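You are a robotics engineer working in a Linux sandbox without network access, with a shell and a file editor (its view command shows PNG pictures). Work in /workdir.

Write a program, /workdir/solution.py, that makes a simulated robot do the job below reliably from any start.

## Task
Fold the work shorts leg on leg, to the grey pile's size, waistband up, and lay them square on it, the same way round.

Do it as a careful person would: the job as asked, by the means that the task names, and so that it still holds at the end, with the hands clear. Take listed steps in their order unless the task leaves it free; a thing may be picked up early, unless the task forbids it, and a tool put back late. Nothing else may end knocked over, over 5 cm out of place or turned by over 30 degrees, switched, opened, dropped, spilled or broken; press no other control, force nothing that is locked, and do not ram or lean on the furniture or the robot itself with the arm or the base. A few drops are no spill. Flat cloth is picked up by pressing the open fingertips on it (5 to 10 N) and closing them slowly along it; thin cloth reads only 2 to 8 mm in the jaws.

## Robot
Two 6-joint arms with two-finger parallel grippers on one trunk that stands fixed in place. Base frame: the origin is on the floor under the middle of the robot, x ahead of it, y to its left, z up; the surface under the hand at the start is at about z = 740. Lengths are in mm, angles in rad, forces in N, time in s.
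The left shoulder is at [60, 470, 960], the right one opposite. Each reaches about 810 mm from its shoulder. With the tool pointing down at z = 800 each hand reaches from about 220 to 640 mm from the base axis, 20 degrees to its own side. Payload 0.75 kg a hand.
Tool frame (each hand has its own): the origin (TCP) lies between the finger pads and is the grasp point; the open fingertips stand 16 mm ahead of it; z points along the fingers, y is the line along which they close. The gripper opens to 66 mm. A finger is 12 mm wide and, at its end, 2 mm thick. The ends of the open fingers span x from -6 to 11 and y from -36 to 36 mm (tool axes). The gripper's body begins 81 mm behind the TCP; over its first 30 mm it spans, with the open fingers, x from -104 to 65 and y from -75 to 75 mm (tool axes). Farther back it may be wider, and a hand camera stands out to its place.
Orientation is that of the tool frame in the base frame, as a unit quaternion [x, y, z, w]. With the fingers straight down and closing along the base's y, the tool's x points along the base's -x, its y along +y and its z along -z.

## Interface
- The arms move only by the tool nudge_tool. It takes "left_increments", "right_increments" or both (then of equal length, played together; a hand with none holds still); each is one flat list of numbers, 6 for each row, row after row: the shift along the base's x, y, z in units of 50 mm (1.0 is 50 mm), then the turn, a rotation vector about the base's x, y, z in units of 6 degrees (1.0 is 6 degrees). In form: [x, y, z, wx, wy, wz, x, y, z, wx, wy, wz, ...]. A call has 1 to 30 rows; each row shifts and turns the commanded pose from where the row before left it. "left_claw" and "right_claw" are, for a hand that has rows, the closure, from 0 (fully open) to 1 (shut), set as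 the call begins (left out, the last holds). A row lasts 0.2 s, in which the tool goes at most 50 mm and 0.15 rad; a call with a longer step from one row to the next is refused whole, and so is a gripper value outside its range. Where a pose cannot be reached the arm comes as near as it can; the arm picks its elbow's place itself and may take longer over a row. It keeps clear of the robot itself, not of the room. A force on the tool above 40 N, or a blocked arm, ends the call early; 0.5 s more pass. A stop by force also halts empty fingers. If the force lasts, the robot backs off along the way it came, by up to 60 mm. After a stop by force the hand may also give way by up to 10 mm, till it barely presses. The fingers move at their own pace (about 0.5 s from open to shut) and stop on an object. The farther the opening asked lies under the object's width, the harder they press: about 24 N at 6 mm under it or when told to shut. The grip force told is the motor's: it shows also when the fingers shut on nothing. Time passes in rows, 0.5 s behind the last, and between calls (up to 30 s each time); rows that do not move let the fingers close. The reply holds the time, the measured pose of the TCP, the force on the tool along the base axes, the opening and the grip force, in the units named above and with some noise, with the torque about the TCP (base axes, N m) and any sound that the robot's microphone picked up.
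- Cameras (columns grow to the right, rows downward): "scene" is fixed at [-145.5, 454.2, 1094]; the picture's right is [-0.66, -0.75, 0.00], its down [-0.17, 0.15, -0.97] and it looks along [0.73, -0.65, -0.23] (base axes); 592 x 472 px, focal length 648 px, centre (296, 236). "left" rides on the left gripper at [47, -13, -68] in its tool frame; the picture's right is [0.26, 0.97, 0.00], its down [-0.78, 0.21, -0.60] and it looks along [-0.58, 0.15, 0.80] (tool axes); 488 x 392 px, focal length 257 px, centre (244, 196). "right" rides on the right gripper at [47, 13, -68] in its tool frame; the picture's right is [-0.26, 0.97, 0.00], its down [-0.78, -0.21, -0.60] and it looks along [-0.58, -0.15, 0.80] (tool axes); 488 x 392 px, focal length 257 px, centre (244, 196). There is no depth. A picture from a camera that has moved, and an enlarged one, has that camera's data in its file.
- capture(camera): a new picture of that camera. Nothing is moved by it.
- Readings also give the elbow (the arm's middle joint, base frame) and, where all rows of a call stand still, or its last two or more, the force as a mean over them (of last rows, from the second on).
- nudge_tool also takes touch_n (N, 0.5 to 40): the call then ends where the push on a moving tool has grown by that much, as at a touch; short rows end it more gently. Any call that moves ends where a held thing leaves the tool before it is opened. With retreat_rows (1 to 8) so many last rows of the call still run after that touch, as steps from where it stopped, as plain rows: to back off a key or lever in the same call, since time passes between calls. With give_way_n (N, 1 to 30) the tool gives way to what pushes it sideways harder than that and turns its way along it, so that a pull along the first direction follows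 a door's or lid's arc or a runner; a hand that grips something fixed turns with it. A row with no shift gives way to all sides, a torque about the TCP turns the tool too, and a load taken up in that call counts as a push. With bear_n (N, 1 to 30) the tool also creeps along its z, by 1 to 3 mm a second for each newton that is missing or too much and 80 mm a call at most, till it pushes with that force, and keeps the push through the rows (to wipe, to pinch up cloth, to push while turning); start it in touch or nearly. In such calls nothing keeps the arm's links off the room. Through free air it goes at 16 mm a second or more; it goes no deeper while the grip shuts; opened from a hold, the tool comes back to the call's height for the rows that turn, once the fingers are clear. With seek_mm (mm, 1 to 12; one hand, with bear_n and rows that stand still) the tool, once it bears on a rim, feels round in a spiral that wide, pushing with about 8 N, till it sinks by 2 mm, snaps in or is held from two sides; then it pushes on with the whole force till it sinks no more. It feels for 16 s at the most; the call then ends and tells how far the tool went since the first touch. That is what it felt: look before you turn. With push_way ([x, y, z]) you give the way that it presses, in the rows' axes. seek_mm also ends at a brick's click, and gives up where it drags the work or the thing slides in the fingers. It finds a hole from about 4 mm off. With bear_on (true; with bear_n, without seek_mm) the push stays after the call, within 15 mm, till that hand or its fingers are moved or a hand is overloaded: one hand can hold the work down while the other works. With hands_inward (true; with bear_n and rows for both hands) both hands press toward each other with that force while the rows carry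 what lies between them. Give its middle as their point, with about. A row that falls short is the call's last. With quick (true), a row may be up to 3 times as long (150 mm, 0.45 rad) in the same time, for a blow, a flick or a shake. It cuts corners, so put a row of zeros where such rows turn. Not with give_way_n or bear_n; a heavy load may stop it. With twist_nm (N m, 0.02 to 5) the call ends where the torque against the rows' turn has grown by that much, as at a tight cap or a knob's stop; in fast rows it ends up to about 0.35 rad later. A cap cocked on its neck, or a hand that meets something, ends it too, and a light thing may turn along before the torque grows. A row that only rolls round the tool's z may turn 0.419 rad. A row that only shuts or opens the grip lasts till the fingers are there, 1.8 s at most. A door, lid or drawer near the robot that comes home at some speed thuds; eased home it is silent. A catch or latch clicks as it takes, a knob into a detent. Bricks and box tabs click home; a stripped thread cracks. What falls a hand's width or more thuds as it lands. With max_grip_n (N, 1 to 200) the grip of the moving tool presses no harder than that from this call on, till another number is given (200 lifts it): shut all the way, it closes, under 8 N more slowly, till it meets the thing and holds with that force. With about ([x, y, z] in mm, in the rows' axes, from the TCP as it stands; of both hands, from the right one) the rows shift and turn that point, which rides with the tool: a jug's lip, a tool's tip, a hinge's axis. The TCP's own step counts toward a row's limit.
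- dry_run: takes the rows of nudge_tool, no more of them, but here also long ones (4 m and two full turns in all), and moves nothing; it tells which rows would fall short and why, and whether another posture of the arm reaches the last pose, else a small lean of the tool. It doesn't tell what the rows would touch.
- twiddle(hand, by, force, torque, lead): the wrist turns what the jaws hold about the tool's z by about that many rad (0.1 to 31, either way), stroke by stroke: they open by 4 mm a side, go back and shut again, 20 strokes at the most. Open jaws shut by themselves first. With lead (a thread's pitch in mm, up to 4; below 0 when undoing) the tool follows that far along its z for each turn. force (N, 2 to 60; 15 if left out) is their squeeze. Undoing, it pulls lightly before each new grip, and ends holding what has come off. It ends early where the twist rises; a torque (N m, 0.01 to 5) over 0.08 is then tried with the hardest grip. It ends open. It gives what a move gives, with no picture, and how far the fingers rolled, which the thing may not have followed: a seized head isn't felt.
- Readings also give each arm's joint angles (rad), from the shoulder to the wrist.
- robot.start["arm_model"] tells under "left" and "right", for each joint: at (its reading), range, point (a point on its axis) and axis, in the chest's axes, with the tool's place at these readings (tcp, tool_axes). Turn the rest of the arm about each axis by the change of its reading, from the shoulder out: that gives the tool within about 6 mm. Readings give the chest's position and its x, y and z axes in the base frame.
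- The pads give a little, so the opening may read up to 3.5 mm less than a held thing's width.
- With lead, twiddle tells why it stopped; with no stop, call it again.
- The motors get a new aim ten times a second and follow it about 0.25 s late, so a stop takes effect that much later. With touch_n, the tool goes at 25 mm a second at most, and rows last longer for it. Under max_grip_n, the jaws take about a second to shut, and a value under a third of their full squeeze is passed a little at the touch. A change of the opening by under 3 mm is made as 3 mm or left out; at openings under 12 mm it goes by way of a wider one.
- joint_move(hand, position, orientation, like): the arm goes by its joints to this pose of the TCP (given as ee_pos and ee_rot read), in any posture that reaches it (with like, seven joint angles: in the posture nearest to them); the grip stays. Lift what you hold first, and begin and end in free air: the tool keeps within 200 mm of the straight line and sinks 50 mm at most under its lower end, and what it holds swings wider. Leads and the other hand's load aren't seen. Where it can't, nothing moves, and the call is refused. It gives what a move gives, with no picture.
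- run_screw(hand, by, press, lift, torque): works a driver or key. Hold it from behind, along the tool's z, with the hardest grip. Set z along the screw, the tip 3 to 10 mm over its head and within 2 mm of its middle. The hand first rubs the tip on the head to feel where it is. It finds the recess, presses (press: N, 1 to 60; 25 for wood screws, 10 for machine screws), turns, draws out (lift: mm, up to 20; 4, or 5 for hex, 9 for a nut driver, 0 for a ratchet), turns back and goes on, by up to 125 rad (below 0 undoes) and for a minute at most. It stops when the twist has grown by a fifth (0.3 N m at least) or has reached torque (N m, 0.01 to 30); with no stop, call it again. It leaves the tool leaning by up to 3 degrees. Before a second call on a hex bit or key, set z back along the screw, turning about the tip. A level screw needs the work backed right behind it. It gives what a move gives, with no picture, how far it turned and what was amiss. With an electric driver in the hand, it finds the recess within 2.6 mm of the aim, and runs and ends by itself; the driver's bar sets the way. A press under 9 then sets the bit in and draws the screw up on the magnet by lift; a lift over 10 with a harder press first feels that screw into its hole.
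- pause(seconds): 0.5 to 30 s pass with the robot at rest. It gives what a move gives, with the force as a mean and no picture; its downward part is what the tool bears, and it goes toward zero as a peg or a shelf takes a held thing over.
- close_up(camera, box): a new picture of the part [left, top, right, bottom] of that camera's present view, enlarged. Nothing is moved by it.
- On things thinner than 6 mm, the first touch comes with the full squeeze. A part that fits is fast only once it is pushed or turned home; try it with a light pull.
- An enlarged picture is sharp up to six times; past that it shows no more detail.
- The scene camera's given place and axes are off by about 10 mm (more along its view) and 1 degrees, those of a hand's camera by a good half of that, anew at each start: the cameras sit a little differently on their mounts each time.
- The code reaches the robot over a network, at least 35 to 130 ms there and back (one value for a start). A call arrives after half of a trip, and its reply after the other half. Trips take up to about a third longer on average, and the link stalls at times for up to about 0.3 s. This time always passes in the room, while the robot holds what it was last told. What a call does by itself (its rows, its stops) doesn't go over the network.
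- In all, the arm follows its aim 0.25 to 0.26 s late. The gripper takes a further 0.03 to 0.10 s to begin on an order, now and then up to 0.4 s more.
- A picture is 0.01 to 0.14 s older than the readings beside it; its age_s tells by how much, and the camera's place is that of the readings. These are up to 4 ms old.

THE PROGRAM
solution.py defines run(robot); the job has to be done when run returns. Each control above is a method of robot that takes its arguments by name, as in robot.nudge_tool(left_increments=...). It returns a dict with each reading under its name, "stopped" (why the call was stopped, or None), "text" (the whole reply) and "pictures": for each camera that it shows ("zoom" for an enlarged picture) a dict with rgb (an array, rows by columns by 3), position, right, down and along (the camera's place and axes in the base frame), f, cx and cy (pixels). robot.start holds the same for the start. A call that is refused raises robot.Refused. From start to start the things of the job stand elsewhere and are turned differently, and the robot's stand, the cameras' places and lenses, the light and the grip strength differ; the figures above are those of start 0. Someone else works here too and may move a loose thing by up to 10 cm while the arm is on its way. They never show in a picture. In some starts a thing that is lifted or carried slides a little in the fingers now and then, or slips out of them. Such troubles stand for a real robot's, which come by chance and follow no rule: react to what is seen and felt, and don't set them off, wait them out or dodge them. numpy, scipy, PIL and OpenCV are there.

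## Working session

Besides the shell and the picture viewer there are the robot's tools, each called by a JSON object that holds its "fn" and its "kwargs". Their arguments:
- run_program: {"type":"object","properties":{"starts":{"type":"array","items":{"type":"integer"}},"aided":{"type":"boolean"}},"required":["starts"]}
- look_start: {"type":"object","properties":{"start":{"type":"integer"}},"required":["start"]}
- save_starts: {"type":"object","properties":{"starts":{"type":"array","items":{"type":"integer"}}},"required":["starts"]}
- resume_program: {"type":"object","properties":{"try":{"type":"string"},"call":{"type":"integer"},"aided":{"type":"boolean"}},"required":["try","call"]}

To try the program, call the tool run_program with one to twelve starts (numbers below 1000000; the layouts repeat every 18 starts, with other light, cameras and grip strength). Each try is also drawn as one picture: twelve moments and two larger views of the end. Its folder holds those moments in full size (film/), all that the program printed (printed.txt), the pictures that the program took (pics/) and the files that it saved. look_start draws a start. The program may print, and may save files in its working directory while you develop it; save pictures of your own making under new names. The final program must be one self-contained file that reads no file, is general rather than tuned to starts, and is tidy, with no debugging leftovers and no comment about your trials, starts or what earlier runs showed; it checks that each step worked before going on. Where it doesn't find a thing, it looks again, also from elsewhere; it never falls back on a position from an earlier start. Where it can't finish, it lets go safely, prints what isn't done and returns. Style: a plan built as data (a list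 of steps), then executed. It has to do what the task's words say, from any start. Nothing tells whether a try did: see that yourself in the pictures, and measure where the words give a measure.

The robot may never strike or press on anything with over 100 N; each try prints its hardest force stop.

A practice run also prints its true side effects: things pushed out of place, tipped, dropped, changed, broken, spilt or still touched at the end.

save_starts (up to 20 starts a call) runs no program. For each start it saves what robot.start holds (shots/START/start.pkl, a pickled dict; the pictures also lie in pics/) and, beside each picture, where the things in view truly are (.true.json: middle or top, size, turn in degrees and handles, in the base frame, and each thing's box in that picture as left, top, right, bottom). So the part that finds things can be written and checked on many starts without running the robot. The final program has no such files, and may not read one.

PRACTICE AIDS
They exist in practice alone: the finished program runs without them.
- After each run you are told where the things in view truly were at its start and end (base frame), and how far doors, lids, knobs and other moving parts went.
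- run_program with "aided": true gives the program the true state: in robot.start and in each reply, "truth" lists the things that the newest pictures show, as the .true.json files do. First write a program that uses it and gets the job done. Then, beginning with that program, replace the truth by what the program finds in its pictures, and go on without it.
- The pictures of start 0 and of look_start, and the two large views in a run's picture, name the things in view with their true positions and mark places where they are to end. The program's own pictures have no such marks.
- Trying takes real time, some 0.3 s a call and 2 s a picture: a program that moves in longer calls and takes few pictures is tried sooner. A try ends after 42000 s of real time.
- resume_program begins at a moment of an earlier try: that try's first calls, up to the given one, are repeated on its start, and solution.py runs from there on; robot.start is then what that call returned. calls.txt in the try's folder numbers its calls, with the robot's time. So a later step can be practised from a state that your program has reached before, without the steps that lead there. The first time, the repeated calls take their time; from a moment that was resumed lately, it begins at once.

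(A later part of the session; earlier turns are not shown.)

View /workdir/tmp/m1.png

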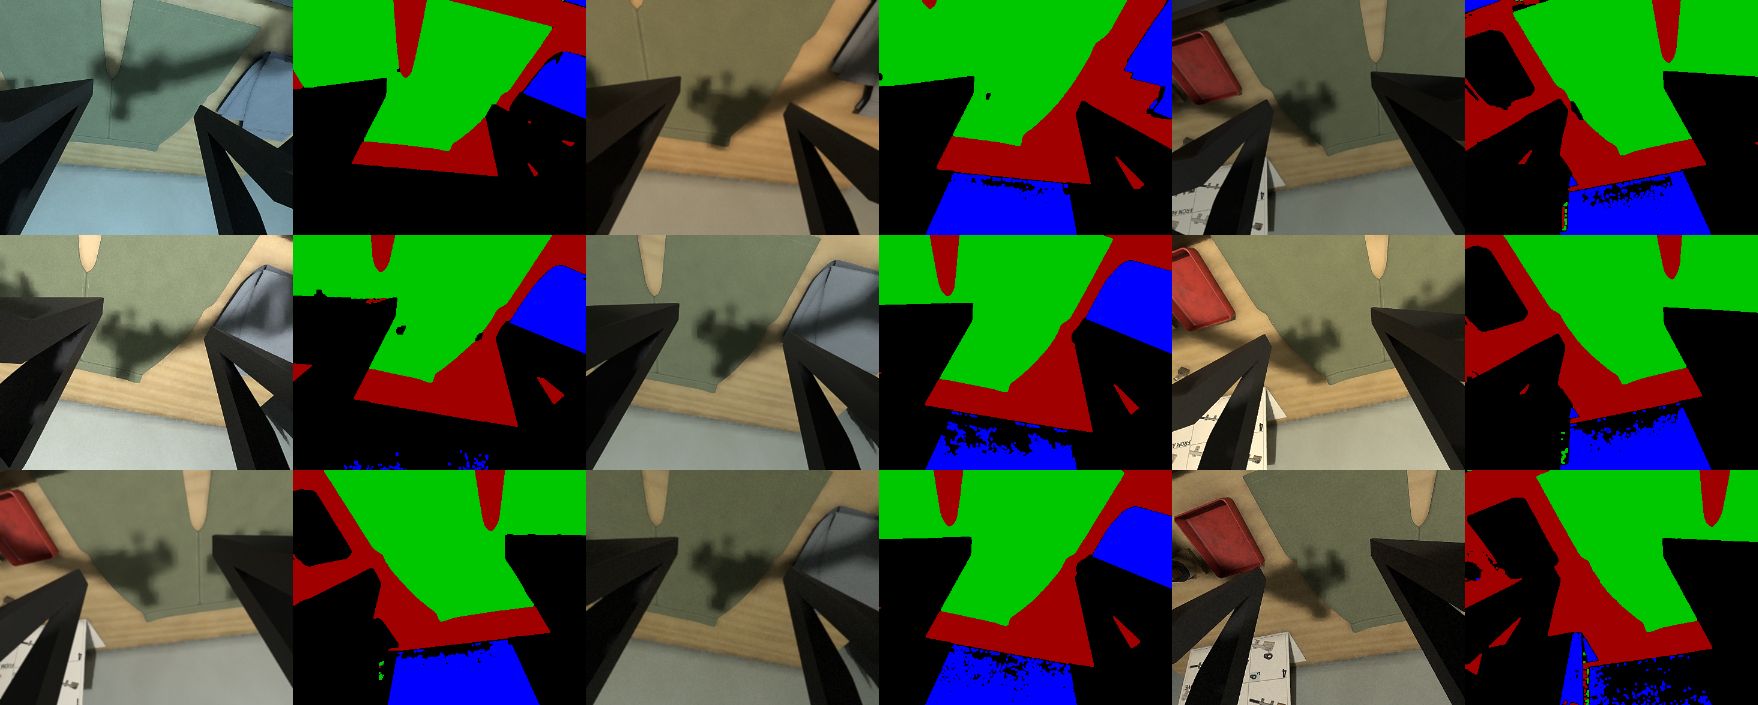

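```bash
cd /workdir; for s in 97 99; do echo == $s; awk '/^STEP 5/,/^STEP 7/' runs/042_start$s/log.txt | cut -c1-260; done
```

```text
== 97
STEP 5 pinch_waistband after call 50
#51 t=73 j  l [ 516.3   37.1 1019.8] F=[-5.  3. -0.] w=66.1 g=0.1 
   NECK (495,-68,-23.8)
   TRUTH  [[216, -19, 766], [175, -57, 781], [525, 132, 746], [369, -215, 749]] neck [493.0, -65.0, 742.0] top 1038.0 open 0.39 piles [(415.0, 436.0, 6.0), (408.0, 441.0, 4.0)]
#53 t=74 n  r [ 260.1   20.1 1010. ] F=[ 0.  1. -0.] w=3.4 g=32.7 
#54 t=76 j  l [463.9 -51.9 839.2] F=[-4.  6.  0.] w=66.1 g=0.0 
#55 t=77 n left_claw=0.25 l [470.1 -59.6 797.2] F=[ 1. -1.  1.] w=50.1 g=0.1 
#56 t=78 n  l [466.4 -53.6 752.6] F=[-2.  2.  2.] w=50.1 g=0.1 
#57 t=79 n  l [467.3 -55.  753.4] F=[-5.  7.  1.] w=50.1 g=0.1 
   settled l want [467.9 -56.2 756. ] err [-0.5  1.2 -2.6] [ 0.  -0.  -0.1]
   lowered True
#58 t=82 n bear_n=16 l [472.6 -62.5 745.4] F=[-5.  7. 16.] w=49.3 g=0.2 roll=-0.5 M=0.37 
#59 t=84 n bear_n=16 l [473.6 -63.  745.4] F=[-5.  6. 15.] w=49.3 g=0.6 roll=0.4 M=-0.09 
#60 t=87 n left_claw=1,bear_n=16,max_grip_n=19 l [475.3 -66.8 745.5] F=[-1.  0. 16.] w=5.0 g=20.4 roll=0.2 M=0.03 
#61 t=88 n left_claw=1,max_grip_n=18 l [475.4 -66.8 745.5] F=[-2. -0. 18.] w=5.0 g=20.8 
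#62 t=89 n left_claw=1,max_grip_n=200 l [475.4 -67.  745.4] F=[-2.  0. 19.] w=4.8 g=33.4 
#63 t=90 n  l [465.6 -53.9 746.4] F=[ 5. -7. -2.] w=4.8 g=32.9 
#64 t=91 n  l [472.9 -64.3 778.6] F=[ 0.  1. -2.] w=4.8 g=32.6 
#65 t=93 n left_claw=1,max_grip_n=18 l [473.8 -64.6 780.7] F=[ 1. -1. -3.] w=5.0 g=17.6 
#66 t=94 n left_claw=1,max_grip_n=200 l [474.1 -64.6 781.2] F=[ 1. -2. -2.] w=4.8 g=32.9 
   PICKED [4.8]
   TRUTH the hem [[236, -24, 753], [175, -54, 771], [531, 93, 747], [387, -200, 749]] neck [505.0, -72.0, 799.0] top 1025.0 open 0.36 piles [(415.0, 436.0, 6.0), (408.0, 441.0, 4.0)]
STEP 6 lay_leg_on_leg after call 67
#68 t=100 n  l [ 696.9   69.9 1134.3] F=[-7.  2. -4.] w=4.5 g=33.1 r [ 500.8 -249.8 1030.1] F=[-4. -1. -4.] w=3.4 g=33.1 
#69 t=101 n left_claw=1,max_grip_n=18 l [ 697.8   70.7 1135.7] F=[-8.  2. -4.] w=5.0 g=17.8 r [ 500.9 -249.8 1030.4] F=[-4. -1. -3.] w=4.2 g=19.3 
#70 t=102 n left_claw=1,max_grip_n=200 l [ 697.6   70.5 1135.4] F=[-9.  2. -3.] w=4.5 g=32.7 r [ 501.2 -250.1 1030.5] F=[-2.  0. -1.] w=3.4 g=33.0 
#71 t=104 n  l [ 708.6   97.9 1003.6] F=[-2. -4.  0.] w=4.5 g=33.0 r [ 518.  -237.1 1046.2] F=[-1.  2. -3.] w=3.4 g=32.9 
#72 t=105 n  l [709.5  98.8 984. ] F=[-10.  -2.  -0.] w=4.8 g=32.9 
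#73 t=106 n  l [714.1 100.8 990. ] F=[-10.  -4.   1.] w=4.8 g=33.0 
#74 t=107 n  l [714.9 101.4 991. ] F=[-9. -6.  0.] w=4.8 g=32.5 r [ 517.2 -233.6 1045.4] F=[ 7.  9. -1.] w=3.4 g=33.1 
#75 t=108 n  l [715.9 102.4 990.5] F=[-10.  -8.   1.] w=4.8 g=32.7 r [ 516.7 -234.1 1044.5] F=[ 5. 10. -4.] w=3.4 g=32.8 
   settled r want [ 518.9 -241.3 1048. ] err [-2.3  7.1 -3.5] [0.1 0.3 0.8] l want [719.4 113.5 990. ] err [ -3.5 -11.1   0.5] [-0.2  0.1 -0.7]
#76 t=109 n  l [716.4 102.5 991.3] F=[ -4. -12.   1.] w=4.8 g=33.3 r [ 516.8 -234.3 1044.5] F=[ 6. 10. -4.] w=3.4 g=32.8 
   TRUTH the shorts [[518, -319, 806], [464, -301, 794], [697, 126, 820], [747, 82, 830]] neck [734.0, 142.0, 998.0] top 1063.0 open 0.14 piles [(415.0, 436.0, 6.0), (408.0, 441.0, 4.0)]
   PROBE hang     waist [10, 28, -171] [-2, -36, -161] neck [42, 4, 6] hem [-72, -44, -238] [-84, 11, -250] span 395 w 4.8 3.4
#79 t=111 n  l [695.5 109.9 935.4] F=[-4.  1. -1.] w=4.5 g=32.8 r [ 501.7 -229.2  992.1] F=[-5. -2. -3.] w=3.1 g=32.8 stopped in row 6 (left hand): the arm was blocked; the commanded pose is now the measured one
#80 t=118 n  l [543.1 236.9 773.1] F=[ 2. -4. -3.] w=4.5 g=32.6 r [276.9 -63.4 780.5] F=[ 0. -2.  0.] w=3.1 g=33.3 
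#81 t=119 n  l [528.6 250.3 759.1] F=[ 2. -4. -2.] w=4.5 g=33.1 r [257.3 -46.3 759.1] F=[ 1. -2.  3.] w=3.4 g=33.2 
#82 t=121 n left_claw=0.6 l [526.6 249.5 758.8] F=[-0. -0.  0.] w=26.6 g=0.1 r [258.  -47.4 759.6] F=[-1. -2. -0.] w=26.3 g=0.1 
#83 t=122 n  l [519.  274.9 786.6] F=[ 3. -1. -3.] w=26.6 g=0.0 r [245.5 -18.9 757.5] F=[-2. -4.  0.] w=26.3 g=0.1 
#84 t=124 n  l [516.6 277.3 881. ] F=[-0.  0. -3.] w=26.6 g=0.2 r [252.5  -8.3 859.9] F=[ 0.  1. -1.] w=26.3 g=0.2 
#85 t=125 n left_claw=0 l [516.5 276.9 882.6] F=[ 0. -1. -2.] w=65.5 g=0.0 r [253.4  -8.1 863.2] F=[-0. -1. -2.] w=66.1 g=0.1 
#86 t=127 j  l [331.6 468.7 996.1] F=[ 2. -0.  1.] w=65.5 g=0.1 
#87 t=128 j  r [ 417.1 -153.8  985.7] F=[ 0.  0. -2.] w=66.1 g=0.1 
   fit green 717 (190,-31,43.6) 0.94
   LOCATED green (190,-31,43.6) guess (174,-9,39.0)
   TRUTH  [[400, -252, 754], [398, -244, 742], [650, 166, 741], [651, 168, 775]] neck [523.0, 299.0, 754.0] top 779.0 open 0.49 piles [(415.0, 436.0, 6.0), (408.0, 441.0, 4.0)]
   HALVED (190,-31,43.6) [[0, -305], [4, -298], [469, -175], [471, -174]] neck [469.   9.] top 779.0
STEP 7 make_room after call 88
== 99
STEP 5 pinch_waistband after call 53
#54 t=72 j  l [ 516.4   36.5 1020.7] F=[-5.  2. -1.] w=65.9 g=0.0 
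   NECK (503,-62,-17.3)
   TRUTH  [[191, 37, 763], [175, -10, 775], [536, 138, 747], [388, -212, 749]] neck [503.0, -59.0, 742.0] top 1033.0 open 0.38 piles [(382.0, 453.0, 2.0), (375.0, 458.0, -1.0)]
#56 t=73 n  r [ 259.7   19.8 1011.5] F=[0. 0. 0.] w=3.6 g=17.5 
#57 t=75 j  l [471.5 -49.3 840.2] F=[-4.  5. -0.] w=65.9 g=0.0 
#58 t=76 n left_claw=0.25 l [475.  -52.1 790. ] F=[-3.  5. -0.] w=50.0 g=0.1 
#59 t=77 n  l [474.5 -51.2 756.2] F=[-3.  6.  1.] w=50.0 g=0.1 
   settled l want [474.8 -52.7 756. ] err [-0.3  1.5  0.2] [0.4 0.2 0.1]
   lowered True
#60 t=80 n bear_n=16 l [481.7 -59.1 746.8] F=[-5.  5. 16.] w=49.1 g=0.7 roll=-0.1 M=0.31 
#61 t=82 n bear_n=16 l [482.5 -59.8 746.9] F=[-4.  7. 16.] w=49.1 g=0.7 roll=0.0 M=0.17 
#62 t=86 n left_claw=1,bear_n=16,max_grip_n=19 l [485.5 -61.3 746.9] F=[-0.  0. 17.] w=5.7 g=17.0 roll=-0.4 M=-0.01 
#63 t=86 n left_claw=1,max_grip_n=18 l [485.4 -61.3 746.9] F=[-1.  0. 17.] w=5.7 g=17.0 
#64 t=88 n left_claw=1,max_grip_n=200 l [485.4 -61.4 747. ] F=[-2.  3. 17.] w=5.3 g=28.3 
#65 t=89 n  l [476.  -49.3 748.3] F=[ 4. -7. -1.] w=4.9 g=27.6 
#66 t=90 n  l [482.6 -58.2 782.2] F=[ 3. -6. -3.] w=4.9 g=28.1 
#67 t=92 n left_claw=1,max_grip_n=18 l [482.9 -58.4 784.1] F=[ 1.  0. -2.] w=5.2 g=17.4 
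#68 t=93 n left_claw=1,max_grip_n=200 l [482.4 -59.9 784.6] F=[ 3. -6. -2.] w=4.9 g=28.2 
   PICKED [4.9]
   TRUTH the hem [[213, 53, 753], [171, 23, 764], [551, 93, 748], [404, -201, 750]] neck [501.0, -67.0, 808.0] top 1021.0 open 0.35 piles [(382.0, 453.0, 2.0), (375.0, 458.0, -1.0)]
STEP 6 lay_leg_on_leg after call 69
#70 t=99 n  l [ 694.4  100.9 1139.7] F=[ 2. -2. -0.] w=4.8 g=27.9 r [ 514.3 -236.3 1030.7] F=[-4. -2. -3.] w=3.6 g=17.6 
#71 t=100 n left_claw=1,max_grip_n=18 l [ 694.3  101.  1138.4] F=[-5.  2. -4.] w=5.0 g=17.6 r [ 514.4 -236.2 1030.8] F=[-5. -2. -2.] w=3.6 g=17.4 
#72 t=101 n left_claw=1,max_grip_n=200 l [ 694.4  100.6 1138.2] F=[ 1. -3. -1.] w=4.8 g=28.0 r [ 514.5 -236.2 1030.8] F=[-4. -1. -3.] w=3.6 g=17.4 
#73 t=103 n  l [704.5 130.1 995.4] F=[-6. -0. -1.] w=4.8 g=27.8 r [ 528.2 -226.7 1046. ] F=[-4. -1. -5.] w=3.6 g=17.3 
#74 t=104 n  l [707.  132.  987.8] F=[-8.  0. -0.] w=4.9 g=28.3 
   settled r want [ 529.2 -226.8 1048. ] err [-0.9  2.4 -2.1] [0.3 0.  0.7] l want [710.8 138.  990. ] err [-3.9 -6.  -2.2] [-0.   0.1 -0.6]
#75 t=105 n  l [707.2 132.  988. ] F=[-6. -0. -2.] w=4.9 g=29.0 r [ 528.4 -224.4 1045.7] F=[ 1.  2. -1.] w=3.6 g=17.1 
   TRUTH the shorts [[509, -296, 800], [464, -274, 802], [672, 142, 817], [737, 111, 814]] neck [720.0, 161.0, 999.0] top 1064.0 open 0.14 piles [(382.0, 453.0, 2.0), (375.0, 458.0, -1.0)]
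   PROBE hang     waist [-6, 35, -170] [-5, -36, -173] neck [31, 1, 11] hem [-73, -13, -245] [-72, 35, -243] span 402 w 4.9 3.6
#78 t=112 n  l [528.7 265.2 770.9] F=[ 2. -5. -3.] w=4.8 g=28.0 r [274.5 -61.1 785.7] F=[1. 0. 0.] w=3.6 g=17.2 
#79 t=113 n  l [521.3 273.4 762. ] F=[ 0. -2. -1.] w=4.8 g=27.8 r [252.1 -39.3 754.9] F=[-0. -2.  3.] w=3.8 g=17.9 
#80 t=119 n left_claw=0.6 l [526.4 285.4 762.1] F=[ 1. -1.  0.] w=26.7 g=0.1 r [243.8 -38.8 751.9] F=[-1. -4.  1.] w=26.7 g=0.0 
#81 t=120 n  l [507.9 296.4 783. ] F=[ 2. -1. -3.] w=26.7 g=0.1 r [237.7 -12.  752.4] F=[-2. -6.  1.] w=26.7 g=0.0 
#82 t=122 n  l [508.1 299.9 879.9] F=[ 0.  0. -2.] w=26.7 g=0.1 r [244.5   0.4 857.2] F=[ 1.  2. -2.] w=26.7 g=0.1 
#83 t=123 n left_claw=0 l [508.  298.4 880.6] F=[ 2.  0. -1.] w=65.8 g=0.0 r [245.1   0.3 857.6] F=[-0.  1. -1.] w=65.8 g=0.1 
#84 t=125 j  l [331.2 469.2 995.1] F=[ 3.  0. -0.] w=65.8 g=0.1 
#85 t=126 j  r [ 331.1  -99.6 1033.5] F=[3. 4. 1.] w=65.8 g=0.0 
   fit green 693 (191,-30,44.8) 0.91
   LOCATED green (191,-30,44.8) guess (172,-13,42.0)
   TRUTH  [[406, -244, 755], [405, -235, 741], [639, 180, 741], [652, 176, 771]] neck [516.0, 310.0, 757.0] top 776.0 open 0.49 piles [(382.0, 453.0, 2.0), (375.0, 458.0, -1.0)]
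   HALVED (191,-30,44.8) [[2, -303], [8, -296], [466, -167], [472, -179]] neck [470.  12.] top 776.0
STEP 7 make_room after call 86
```

```bash
cd /workdir; for s in 99 103 101; do echo == $s; awk '/^STEP 9/,/^STEP 12/' runs/042_start$s/log.txt | cut -c1-290; done
```

```text
== 99
STEP 9 pinch_fold_line after call 134
#135 t=204 j  l [330.5 468.6 994.9] F=[3. 0. 0.] w=65.8 g=0.1 
#136 t=206 j  r [ 471.  -312.5  998.6] F=[-4. -1. -1.] w=65.8 g=0.0 
   fit green 741 (280,-125,27.6) 0.86
   LOCATED green (280,-125,27.6) guess (280,-125,27.7)
   TRUTH  [[425, -394, 754], [425, -385, 741], [767, -64, 741], [781, -75, 770]] neck [690.0, 94.0, 758.0] top 775.0 open 0.48 piles [(391.0, 137.0, 5.0), (391.0, 136.0, 5.0)]
   EDGE (0, 1, (-150, -20), 480.0) 465.81465295473515
   EDGE (1, 1, (np.float64(205.81465295473515), np.float64(295.81465295473515)), 0) -13.549642997480753
   EDGE (1, -1, (np.float64(185.81465295473515), np.float64(250.81465295473515)), -283) -274.18804762650166
#138 t=208 j  r [ 568.2 -240.4  847.6] F=[-3. -0.  1.] w=65.8 g=0.0 
#139 t=210 j  l [479.7 -70.4 841.9] F=[-4.  5. -0.] w=65.8 g=0.2 
   SIGHT pinch_fold_line True 90 0.97 0.84
#141 t=211 n left_claw=0.0 l [489.8 -75.4 799.6] F=[-1.  1.  1.] w=65.8 g=0.1 r [ 572.9 -236.7  798.8] F=[ 0. -1.  0.] w=65.8 g=0.1 
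#142 t=212 n  l [484.  -68.9 757.7] F=[-4.  4.  2.] w=65.8 g=0.0 r [ 570.5 -236.7  760.3] F=[1. 1. 1.] w=65.8 g=0.0 
#143 t=212 n  l [486.4 -72.5 758.9] F=[-5.  6.  1.] w=65.8 g=0.0 
   settled r want [ 571.2 -237.1  760. ] err [-0.8  0.4  0.1] [ 0.3 -0.2 -0. ] l want [485.7 -73.5 760. ] err [ 0.7  1.  -1.1] [-0.  -0.2  0.5]
   lowered True
#144 t=216 n bear_n=18 l [495.  -83.  747.2] F=[-5.  7. 18.] w=65.7 g=0.1 r [ 573.8 -234.6  746.8] F=[-6. -4. 18.] w=65.9 g=0.4 roll=0.4 M=-0.12 roll=-0.3 M=0.63 
#145 t=217 n bear_n=18 l [495.2 -83.3 747.3] F=[-3.  5. 16.] w=65.7 g=0.1 r [ 574.6 -234.   746.7] F=[-8. -2. 17.] w=65.9 g=0.1 roll=0.3 M=-0.00 roll=0.7 M=-0.01 
#146 t=221 n left_claw=1,bear_n=18,max_grip_n=19 l [497.5 -87.7 747.5] F=[-1.  3. 19.] w=10.4 g=16.6 r [ 577.1 -232.5  746.2] F=[ 2.  1. 19.] w=7.8 g=17.2 roll=0.5 M=0.09 roll=-0.0 M=0.14 
#147 t=222 n left_claw=1,max_grip_n=18 l [497.4 -87.7 747.6] F=[-2.  2. 20.] w=10.4 g=16.6 r [ 577.1 -232.4  746.3] F=[ 1. -2. 19.] w=7.8 g=16.6 
#148 t=223 n left_claw=1,max_grip_n=200 l [496.8 -88.2 747.9] F=[-2.  2. 19.] w=8.1 g=28.3 r [ 577.  -232.4  746.4] F=[ 1. -2. 19.] w=7.7 g=17.4 
#149 t=224 n  l [486.8 -76.4 749. ] F=[ 5. -6.  1.] w=7.0 g=28.2 r [ 565.4 -236.5  754.2] F=[ 7.  2. -3.] w=7.1 g=15.4 
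#150 t=225 n  l [492.7 -80.8 773.7] F=[ 1. -1. -2.] w=6.9 g=28.3 r [ 572.9 -232.6  785.4] F=[ 0. -1. -4.] w=7.1 g=15.2 
#151 t=227 n left_claw=1,max_grip_n=18 l [493.3 -81.5 775.3] F=[ 4. -4. -2.] w=7.1 g=18.2 r [ 573.8 -232.1  787.2] F=[ 0.  0. -2.] w=6.9 g=16.8 
#152 t=228 n left_claw=1,max_grip_n=200 l [493.9 -81.3 776.7] F=[ 4. -4. -2.] w=6.9 g=28.0 r [ 574.1 -232.   788.6] F=[ 4.  0. -1.] w=6.4 g=27.4 
   PICKED [6.9, 6.4]
   GRIPS {'left': -36.0, 'right': np.float64(-220.6384046290209)} {'right': np.float64(-4.0), 'left': np.float64(2.0)}
STEP 10 lay_on_pile after call 152
#153 t=231 n  l [ 498.7  -93.9 1034.5] F=[ 2. -2. -2.] w=6.9 g=28.1 r [ 591.1 -242.3 1041.2] F=[ 4.  2. -1.] w=6.2 g=27.8 
#154 t=232 n left_claw=1,max_grip_n=18 l [ 499.9  -93.6 1039.1] F=[ 6. -7. -1.] w=7.1 g=17.8 r [ 591.4 -242.3 1043.1] F=[8. 2. 1.] w=6.6 g=18.1 
#155 t=233 n left_claw=1,max_grip_n=200 l [ 499.7  -92.8 1040.8] F=[ 3. -5. -1.] w=6.9 g=28.1 r [ 591.5 -242.2 1043.8] F=[ 2.  0. -0.] w=6.2 g=28.4 
#156 t=237 n  l [ 537.2  222.  1040.6] F=[ 2. -2. -2.] w=6.7 g=27.2 r [ 546.6   44.4 1038.2] F=[-1.  0. -2.] w=5.9 g=27.8 
#157 t=238 n  l [ 538.5  222.8 1030.8] F=[ 7. -6.  2.] w=6.7 g=27.8 r [ 551.1   45.  1031.3] F=[-3.  0. -1.] w=5.9 g=28.2 
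#158 t=239 n  r [ 554.3   43.6 1026.8] F=[-5. -2. -3.] w=5.9 g=27.7 
   settled l want [ 539.2  225.5 1029. ] err [-1.  -3.   1.9] [-0.1 -0.3 -0.6] r want [ 555.6   41.6 1029. ] err [-1.4  2.  -2.2] [-0.1  0.2  0.4]
#159 t=241 n  l [ 538.   222.4 1031.3] F=[ 3. -5. -1.] w=6.7 g=27.9 r [ 554.5   43.6 1026.9] F=[-5. -2. -2.] w=5.9 g=27.7 
   TRUTH the shorts [[518, -14, 852], [552, -2, 834], [555, 116, 780], [601, 103, 789]] neck [588.0, 295.0, 808.0] top 1063.0 open 0.1 piles [(391.0, 137.0, 5.0), (391.0, 136.0, 5.0)]
   INPILE the shorts corners [[113, -161], [172, -145], [210, 140], [117, 113]] own [[113, -161], [148, -153], [162, -35], [206, -52]] neck [210, 140] top 1063.0
#162 t=247 n  l [314.6 242.1 835.6] F=[ 3. -9. -1.] w=6.7 g=28.0 r [328.6  58.9 817.2] F=[ 2. 11.  0.] w=5.7 g=27.6 
#163 t=248 n  l [293.6 240.9 794.9] F=[ 3. -8.  3.] w=6.9 g=28.1 r [308.7  56.7 797.8] F=[ 0. 10. -0.] w=5.7 g=28.2 
#164 t=249 n  l [292.2 241.6 790.8] F=[ 4. -7.  6.] w=7.0 g=28.2 r [306.2  56.7 795.7] F=[-1.  5.  0.] w=5.7 g=27.3 
#165 t=250 n  r [306.9  58.  792.3] F=[-2.  3.  4.] w=5.7 g=27.6 
   settled l want [289.8 241.3 790. ] err [2.3 0.6 0.6] [ 0.1 -0.4 -0.6] r want [306.2  57.4 790. ] err [0.7 0.6 2.3] [ 0.2 -0.2 -0.2]
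#166 t=257 n left_claw=0.7 l [288.1 249.  786.2] F=[ 0. -1.  3.] w=20.2 g=0.5 r [303.6  60.9 793.2] F=[ 1.  0. -0.] w=19.9 g=0.0  SHORT right hand out of reach, approached as far as the arm can: row 1 (row 1: the arm can't take that pose from this posture; short by 0.0 mm and 0.052 rad)
#167 t=260 n  l [256.4 252.6 906.7] F=[-0. -0. -2.] w=19.5 g=0.1 r [290.3  43.  895.6] F=[ 0.  1. -2.] w=19.7 g=0.1 
#168 t=261 n left_claw=0 l [256.4 252.3 908.2] F=[-0.  1. -2.] w=65.9 g=0.0 r [290.3  42.6 896.7] F=[ 0.  0. -2.] w=65.9 g=0.1 
#169 t=263 j  r [ 331.4 -399.8  994.9] F=[3. 2. 0.] w=65.9 g=0.0 
   TRUTH END [[431, -8, 775], [481, 18, 778], [530, 141, 770], [533, 142, 799]] neck [499.0, 331.0, 779.0] top 815.0 open 0.31 piles [(391.0, 137.0, 5.0), (391.0, 136.0, 5.0)]
   INPILE END corners [[-129, -112], [74, -136], [124, 184], [-138, 147]] own [[27, -148], [79, -126], [139, -8], [142, -7]] neck [124, 184] top 815.0
STEP 11 inspect_stack after call 170
#171 t=265 j  l [ 344.6  308.1 1004.1] F=[-2. -1. -2.] w=65.9 g=0.1 
   fit green 627 (398,152,8.6) 0.84
   LOCATED green (398,152,8.6) guess (395,136,5.1)
   TRUTH  [[431, -8, 775], [481, 18, 778], [530, 141, 770], [533, 142, 799]] neck [499.0, 331.0, 779.0] top 815.0 open 0.31 piles [(391.0, 137.0, 5.0), (391.0, 136.0, 5.0)]
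   SEAT (-6,-15,-3.5) extent [[-213.0, -141.0], [148.0, 180.0]] overhang 72.0
STEP 12 return_pile after call 172
== 103
STEP 9 pinch_fold_line after call 127
#128 t=193 j  l [329.9 468.7 996.1] F=[2. 0. 1.] w=65.8 g=0.0 
#129 t=195 j  r [ 471.7 -316.5  998.2] F=[-5. -1. -2.] w=66.1 g=0.0 
   fit green 750 (282,-130,27.7) 0.96
   LOCATED green (282,-130,27.7) guess (282,-130,27.7)
   TRUTH  [[433, -401, 750], [429, -389, 742], [756, -53, 741], [785, -78, 760]] neck [687.0, 90.0, 764.0] top 771.0 open 0.49 piles [(380.0, 138.0, 11.0), (378.0, 138.0, 9.0)]
   EDGE (0, 1, (-150, -20), 480.0) 475.11688993578963
   EDGE (1, 1, (np.float64(215.11688993578963), np.float64(305.11688993578963)), 0) -7.847964690019823
   EDGE (1, -1, (np.float64(195.11688993578963), np.float64(260.11688993578963)), -283) -272.24939231261726
#131 t=197 j  r [ 576.8 -239.2  845.9] F=[-3. -1.  1.] w=66.1 g=0.1 
#132 t=200 j  l [487.2 -65.4 842. ] F=[-4.  5.  0.] w=65.8 g=0.1 
   SIGHT pinch_fold_line True 160 1.0 0.84
#134 t=200 n left_claw=0.0 l [494.6 -69.1 795.1] F=[-4.  4.  0.] w=65.8 g=0.1 r [ 580.4 -235.8  798.8] F=[ 1. -1.  1.] w=66.1 g=0.1 
#135 t=202 n  l [496.  -70.1 766.9] F=[1. 1. 1.] w=65.8 g=0.0 r [ 579.3 -234.9  758.2] F=[-3. -2.  1.] w=66.1 g=0.0 
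#136 t=202 n  l [492.3 -67.1 756.3] F=[-5.  5.  2.] w=65.8 g=0.0 
#137 t=203 n  l [492.4 -67.7 756.6] F=[-2.  1.  2.] w=65.8 g=0.0 
#138 t=204 n  l [492.  -69.4 757.3] F=[ 1. -1.  0.] w=65.8 g=0.1 
   settled r want [ 580.7 -235.8  760. ] err [-1.3  0.9 -2.1] [ 0.2  0.  -0.2] l want [493.1 -69.  760. ] err [-1.1 -0.5 -2.7] [-0.   0.  -0.4]
   lowered True
#139 t=207 n bear_n=18 l [500.2 -78.9 749.2] F=[-6.  7. 18.] w=65.8 g=0.0 r [ 586.5 -231.9  753. ] F=[-4. -3. 17.] w=66.1 g=0.0 roll=0.3 M=-0.05 roll=-0.8 M=0.49 
#140 t=209 n bear_n=18 l [500.5 -79.3 749.1] F=[-5.  6. 18.] w=65.8 g=0.0 r [ 587.5 -231.6  753.3] F=[-6. -3. 17.] w=66.1 g=0.0 roll=0.3 M=-0.02 roll=-0.1 M=-0.00 
#141 t=214 n left_claw=1,bear_n=18,max_grip_n=19 l [502.6 -83.6 749.1] F=[-1.  2. 18.] w=13.7 g=18.0 r [ 590.  -229.7  753.5] F=[-2. -2. 19.] w=7.0 g=21.3 roll=0.5 M=-0.00 roll=-1.2 M=0.03 
#142 t=214 n left_claw=1,max_grip_n=18 l [502.6 -83.6 749.1] F=[-0.  1. 18.] w=13.7 g=18.1 r [ 590.  -229.7  753.5] F=[-2. -2. 20.] w=7.0 g=20.8 
#143 t=216 n left_claw=1,max_grip_n=200 l [502.6 -83.7 749.2] F=[-4.  4. 18.] w=12.0 g=32.6 r [ 590.  -229.7  753.5] F=[-3. -1. 18.] w=7.0 g=20.4 
#144 t=217 n  l [492.1 -72.2 749.8] F=[ 5. -6.  0.] w=11.8 g=31.6 r [ 578.4 -235.   760.1] F=[ 4.  1. -2.] w=6.4 g=19.3 
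#145 t=218 n  l [497.4 -78.8 776.3] F=[ 1. -1. -3.] w=11.8 g=31.1 r [ 588.  -230.9  791. ] F=[ 0. -0. -3.] w=6.4 g=18.9 
#146 t=219 n left_claw=1,max_grip_n=18 l [498.9 -79.3 780.5] F=[ 6. -5. -2.] w=12.6 g=19.4 r [ 588.3 -230.8  792. ] F=[ 1.  0. -3.] w=6.4 g=18.7 
#147 t=220 n left_claw=1,max_grip_n=200 l [499.  -79.4 781. ] F=[ 5. -5. -3.] w=11.8 g=32.9 r [ 588.6 -230.9  792.7] F=[ 0.  1. -2.] w=6.4 g=18.9 
   PICKED [11.8, 6.4]
   GRIPS {'left': -36.0, 'right': np.float64(-224.40142762259742)} {'right': np.float64(-8.0), 'left': np.float64(0.0)}
STEP 10 lay_on_pile after call 147
#148 t=223 n  l [ 506.9  -87.2 1035.8] F=[ 0. -0. -3.] w=11.8 g=33.2 r [ 597.4 -242.8 1043.2] F=[ 1.  1. -2.] w=6.4 g=18.6 
#149 t=224 n left_claw=1,max_grip_n=18 l [ 506.8  -86.7 1036.7] F=[ 2. -3. -3.] w=12.6 g=19.8 r [ 597.4 -242.8 1043.5] F=[ 5.  1. -1.] w=6.4 g=18.6 
#150 t=225 n left_claw=1,max_grip_n=200 l [ 506.4  -86.9 1040.2] F=[ 0. -1. -3.] w=11.8 g=33.5 r [ 597.6 -242.9 1044.1] F=[ 4.  1. -0.] w=6.4 g=18.5 
#151 t=229 n  l [ 524.4  232.7 1041.9] F=[ 0. -0. -3.] w=8.4 g=22.9 r [ 547.    50.7 1037.4] F=[-5. -4. -1.] w=6.2 g=18.3 
#152 t=230 n  l [ 522.7  236.  1031.7] F=[ 7. -5.  2.] w=8.4 g=23.0 r [ 555.    52.5 1030.2] F=[-6. -3. -3.] w=6.2 g=18.7 
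   settled l want [ 524.3  236.5 1029. ] err [-1.6 -0.5  2.7] [-0.3  0.2 -0.5] r want [ 555.8   50.7 1029. ] err [-0.8  1.7  1.2] [ 0.2 -0.3  0.2]
#153 t=232 n  l [ 522.6  236.4 1032. ] F=[ 7. -5.  2.] w=8.4 g=22.8 r [ 555.1   52.8 1030.7] F=[-5. -4. -2.] w=6.2 g=18.7 
   TRUTH the shorts [[535, -19, 832], [572, 7, 823], [538, 117, 787], [603, 102, 802]] neck [560.0, 289.0, 804.0] top 1054.0 open 0.09 piles [(380.0, 138.0, 11.0), (378.0, 138.0, 9.0)]
   INPILE the shorts corners [[122, -184], [167, -162], [206, 114], [101, 81]] own [[122, -184], [163, -165], [151, -51], [212, -78]] neck [206, 114] top 1054.0
#156 t=238 n  l [299.2 237.  835.7] F=[ 2. -4.  0.] w=8.1 g=22.7 r [326.2  47.2 814.5] F=[ 1.  8. -1.] w=6.2 g=18.1 
#157 t=239 n  l [277.4 233.9 791.7] F=[ 3. -2.  5.] w=8.7 g=24.2 r [310.2  46.3 798.3] F=[1. 5. 1.] w=6.2 g=18.3 
#158 t=240 n  r [308.9  46.5 795.6] F=[-2.  2.  2.] w=6.2 g=17.6 
#159 t=241 n  r [306.2  47.4 791.1] F=[-2. -2.  5.] w=6.4 g=19.0 
   settled l want [274.4 232.6 790. ] err [2.8 1.6 1.2] [-0.1 -0.3  0.1] r want [305.9  46.9 790. ] err [0.3 0.5 1.1] [ 0.2 -0.2 -0.1]
#160 t=242 n left_claw=0.7 l [275.  236.2 788.5] F=[1. 0. 1.] w=19.9 g=0.4 r [306.8  45.2 787.5] F=[-1. -1.  2.] w=19.6 g=0.1 
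#161 t=245 n  l [245.1 236.5 909.4] F=[-1. -0. -2.] w=19.9 g=0.0 r [278.9  37.8 899.1] F=[ 0.  1. -2.] w=19.3 g=0.1 
#162 t=246 n left_claw=0 l [244.9 236.4 910.8] F=[ 1. -1. -2.] w=65.5 g=0.0 r [278.7  37.6 900.2] F=[ 0.  1. -2.] w=66.1 g=0.0 
#163 t=248 j  r [ 331.1 -399.   994.4] F=[2. 0. 0.] w=66.1 g=0.1 
   TRUTH END [[463, -25, 773], [492, 13, 786], [523, 129, 770], [516, 110, 809]] neck [492.0, 301.0, 795.0] top 809.0 open 0.32 piles [(380.0, 138.0, 11.0), (378.0, 138.0, 9.0)]
   INPILE END corners [[-139, -121], [50, -176], [141, 141], [-104, 156]] own [[50, -176], [86, -144], [139, -36], [128, -53]] neck [141, 139] top 809.0
STEP 11 inspect_stack after call 164
#165 t=250 j  l [ 335.9  308.4 1004.2] F=[-4. -0. -0.] w=65.5 g=0.0 
   fit green 525 (398,132,7.2) 0.86
   LOCATED green (398,132,7.2) guess (387,136,9.6)
   TRUTH  [[463, -25, 773], [492, 13, 786], [523, 129, 770], [516, 110, 809]] neck [492.0, 301.0, 795.0] top 809.0 open 0.32 piles [(380.0, 138.0, 11.0), (378.0, 138.0, 9.0)]
   SEAT (-10,6,2.4) extent [[-137.0, -159.0], [145.0, 146.0]] overhang 5.0
STEP 12 return_pile after call 166
== 101
STEP 9 pinch_fold_line after call 125
#126 t=186 j  l [329.5 469.  995.2] F=[ 3. -0.  1.] w=65.5 g=0.1 
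#127 t=189 j  r [ 557.8 -159.5 1032.7] F=[-3. -1. -0.] w=65.7 g=0.1 
   fit green 808 (283,-123,25.2) 0.83
   LOCATED green (283,-123,25.2) guess (285,-124,25.6)
   TRUTH  [[424, -401, 760], [423, -391, 741], [779, -75, 741], [790, -96, 749]] neck [702.0, 77.0, 755.0] top 766.0 open 0.49 piles [(379.0, 137.0, 9.0), (380.0, 137.0, 8.0)]
   EDGE (0, 1, (-150, -20), 480.0) 474.68860713709444
   EDGE (1, 1, (np.float64(214.68860713709444), np.float64(304.68860713709444)), 0) -13.64632533722277
   EDGE (1, -1, (np.float64(194.68860713709444), np.float64(259.68860713709444)), -283) -274.339143579081
#129 t=193 j  r [ 573.9 -244.   846.9] F=[0. 0. 1.] w=65.7 g=0.2 
#130 t=195 j  l [492.2 -73.3 841.8] F=[-5.  5.  1.] w=65.5 g=0.0 
   SIGHT pinch_fold_line True 158 0.97 0.97
#132 t=196 n left_claw=0.0 l [500.2 -77.8 800.6] F=[ 0. -1.  2.] w=65.5 g=0.1 r [ 576.8 -243.1  797.4] F=[-2. -0.  1.] w=65.7 g=0.0 
#133 t=198 n  l [498.1 -76.3 759.1] F=[-0. -0.  2.] w=65.5 g=0.0 r [ 575.8 -244.5  760.7] F=[-1.  0.  1.] w=65.7 g=0.0 
   settled r want [ 576.8 -243.7  760. ] err [-1.  -0.8  0.7] [-0.  -0.1  0.1] l want [498.  -76.7 760. ] err [ 0.1  0.3 -0.9] [-0.3 -0.   0.1]
   lowered True
#134 t=201 n bear_n=18 l [505.4 -84.3 751.6] F=[-4.  6. 17.] w=65.5 g=0.1 r [ 580.3 -242.8  750.3] F=[-5. -3. 18.] w=66.0 g=0.8 roll=0.1 M=-0.09 roll=-0.2 M=0.68 
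#135 t=202 n bear_n=18 l [506.4 -85.5 751.6] F=[-3.  4. 16.] w=65.5 g=0.1 r [ 581.7 -242.1  749.9] F=[-8. -3. 18.] w=65.9 g=0.5 roll=0.1 M=-0.05 roll=0.6 M=0.07 
#136 t=206 n left_claw=1,bear_n=18,max_grip_n=19 l [514.2 -84.1 751.8] F=[-5.  7. 20.] w=6.7 g=20.4 r [ 584.9 -240.1  750.1] F=[-0. -1. 18.] w=8.1 g=17.6 roll=0.5 M=0.04 roll=-0.1 M=0.10 
#137 t=206 n left_claw=1,max_grip_n=18 l [514.2 -84.1 751.8] F=[-4.  6. 20.] w=6.7 g=20.4 r [ 584.9 -240.1  749.9] F=[-1. -0. 18.] w=8.1 g=17.7 
#138 t=207 n left_claw=1,max_grip_n=200 l [514.2 -84.1 751.8] F=[-5.  6. 20.] w=6.7 g=20.4 r [ 585.  -240.1  749.9] F=[-2. -0. 18.] w=8.1 g=18.2 
#139 t=208 n  l [502.9 -74.2 752.2] F=[ 5. -7.  1.] w=6.5 g=20.3 r [ 573.5 -244.7  756.4] F=[ 8.  2. -2.] w=7.7 g=16.5 
#140 t=210 n  l [506.2 -78.8 774. ] F=[ 1. -0. -2.] w=6.4 g=19.6 r [ 581.5 -240.7  787.6] F=[ 2.  1. -2.] w=7.6 g=16.2 
#141 t=210 n left_claw=1,max_grip_n=18 l [506.3 -79.  774.5] F=[ 0. -0. -3.] w=6.4 g=19.4 r [ 581.7 -240.5  789.3] F=[ 4.  1. -3.] w=7.6 g=17.2 
#142 t=211 n left_claw=1,max_grip_n=200 l [506.6 -79.  775.2] F=[ 1. -1. -2.] w=6.4 g=19.6 r [ 581.9 -240.5  789.6] F=[ 3.  1. -3.] w=7.6 g=17.2 
   PICKED [6.4, 7.6]
   GRIPS {'left': -36.0, 'right': np.float64(-220.69281824185822)} {'right': np.float64(-4.0), 'left': np.float64(0.0)}
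STEP 10 lay_on_pile after call 142
#143 t=214 n  l [ 514.3  -91.2 1039.1] F=[ 1. -2. -3.] w=6.4 g=19.7 r [ 596.2 -244.3 1044.9] F=[ 0.  0. -2.] w=7.5 g=16.7 
#144 t=215 n left_claw=1,max_grip_n=18 l [ 514.2  -91.2 1039.5] F=[ 2. -1. -3.] w=6.4 g=19.6 r [ 596.2 -244.3 1045.2] F=[ 4.  2. -2.] w=7.5 g=16.9 
#145 t=216 n left_claw=1,max_grip_n=200 l [ 514.   -91.  1040.3] F=[ 1. -1. -3.] w=6.4 g=20.0 r [ 596.1 -244.3 1045.7] F=[ 4.  1. -0.] w=7.5 g=16.6 
#146 t=219 n  l [ 523.8  230.  1049.5] F=[ 6. -5.  1.] w=6.4 g=19.5 r [ 541.1   51.1 1038.7] F=[-5. -5. -3.] w=7.4 g=16.0 
#147 t=221 n  l [ 520.3  234.  1029.2] F=[ 7. -5.  1.] w=6.4 g=19.4 r [ 547.1   51.5 1030.1] F=[-6. -4. -2.] w=7.4 g=15.7 
   settled l want [ 522.3  232.8 1029. ] err [-2.   1.2  0.2] [ 0.6  0.5 -0.6] r want [ 548.3   49.9 1029. ] err [-1.2  1.6  1.1] [ 0.  -0.4 -0.2]
#148 t=222 n  l [ 520.1  234.  1029.3] F=[ 8. -5.  1.] w=6.4 g=20.0 r [ 547.2   52.  1028.6] F=[-5. -4. -3.] w=7.4 g=16.2 
   TRUTH the shorts [[530, -27, 848], [559, -5, 842], [533, 125, 789], [578, 103, 798]] neck [565.0, 294.0, 816.0] top 1057.0 open 0.1 piles [(379.0, 137.0, 9.0), (380.0, 137.0, 8.0)]
   INPILE the shorts corners [[123, -186], [158, -167], [208, 126], [91, 86]] own [[123, -186], [156, -168], [150, -36], [191, -65]] neck [208, 126] top 1057.0
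#151 t=228 n  l [296.2 239.4 835.7] F=[ 1. -4.  1.] w=6.3 g=19.4 r [322.8  51.4 812.5] F=[ 2.  7. -1.] w=7.3 g=15.8 
#152 t=230 n  l [275.6 237.2 791.2] F=[ 1. -1.  4.] w=6.4 g=19.4 r [301.7  50.4 794.7] F=[ 1.  5. -1.] w=7.4 g=15.9 
#153 t=231 n  r [300.4  51.2 794.6] F=[-0.  0.  1.] w=7.4 g=16.3 
#154 t=232 n  r [300.1  51.9 792.5] F=[-2. -3.  2.] w=7.4 g=16.0 
   settled l want [272.4 235.6 790. ] err [3.  1.8 0.7] [ 0.1 -0.3  0.5] r want [298.4  52.7 790. ] err [ 1.7 -0.8  2.5] [ 0.2 -0.4  0.1]
#155 t=233 n left_claw=0.7 l [272.6 239.5 788.7] F=[ 1. -1.  2.] w=19.4 g=0.3 r [299.   52.7 792.3] F=[-0. -2.  1.] w=19.4 g=0.1 
#156 t=236 n  l [243.  238.  909.8] F=[ 0.  0. -3.] w=19.4 g=0.1 r [270.1  48.2 905.4] F=[ 1.  1. -1.] w=19.4 g=0.1 
#157 t=237 n left_claw=0 l [242.9 238.5 910.5] F=[ 0.  0. -2.] w=65.8 g=0.0 r [271.2  48.5 907.3] F=[ 1.  2. -2.] w=65.8 g=0.1 
#158 t=239 j  r [ 331.6 -399.7  994.8] F=[3. 1. 1.] w=65.8 g=0.1 
   TRUTH END [[456, -12, 780], [476, 16, 784], [509, 147, 773], [509, 129, 785]] neck [472.0, 319.0, 787.0] top 812.0 open 0.31 piles [(379.0, 137.0, 9.0), (380.0, 137.0, 8.0)]
   INPILE END corners [[-140, -111], [77, -135], [118, 172], [-125, 159]] own [[53, -159], [77, -135], [130, -10], [127, -28]] neck [120, 165] top 812.0
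STEP 11 inspect_stack after call 159
#160 t=241 j  l [ 333.3  308.5 1004.1] F=[-3. -0. -1.] w=65.8 g=0.1 
   fit green 464 (386,147,9.8) 0.76
#162 t=244 j  l [ 373.8  148.  1026.5] F=[ 0.  0. -2.] w=65.8 g=0.0 
   fit green 1009 (386,145,9.6) 1.0
   LOCATED green (386,145,9.6) guess (382,136,8.1)
   TRUTH  [[456, -12, 780], [476, 16, 784], [509, 147, 773], [509, 129, 785]] neck [472.0, 319.0, 787.0] top 812.0 open 0.31 piles [(379.0, 137.0, 9.0), (380.0, 137.0, 8.0)]
   SEAT (-4,-8,-1.5) extent [[-208.0, -152.0], [129.0, 170.0]] overhang 57.0
STEP 12 return_pile after call 163
```

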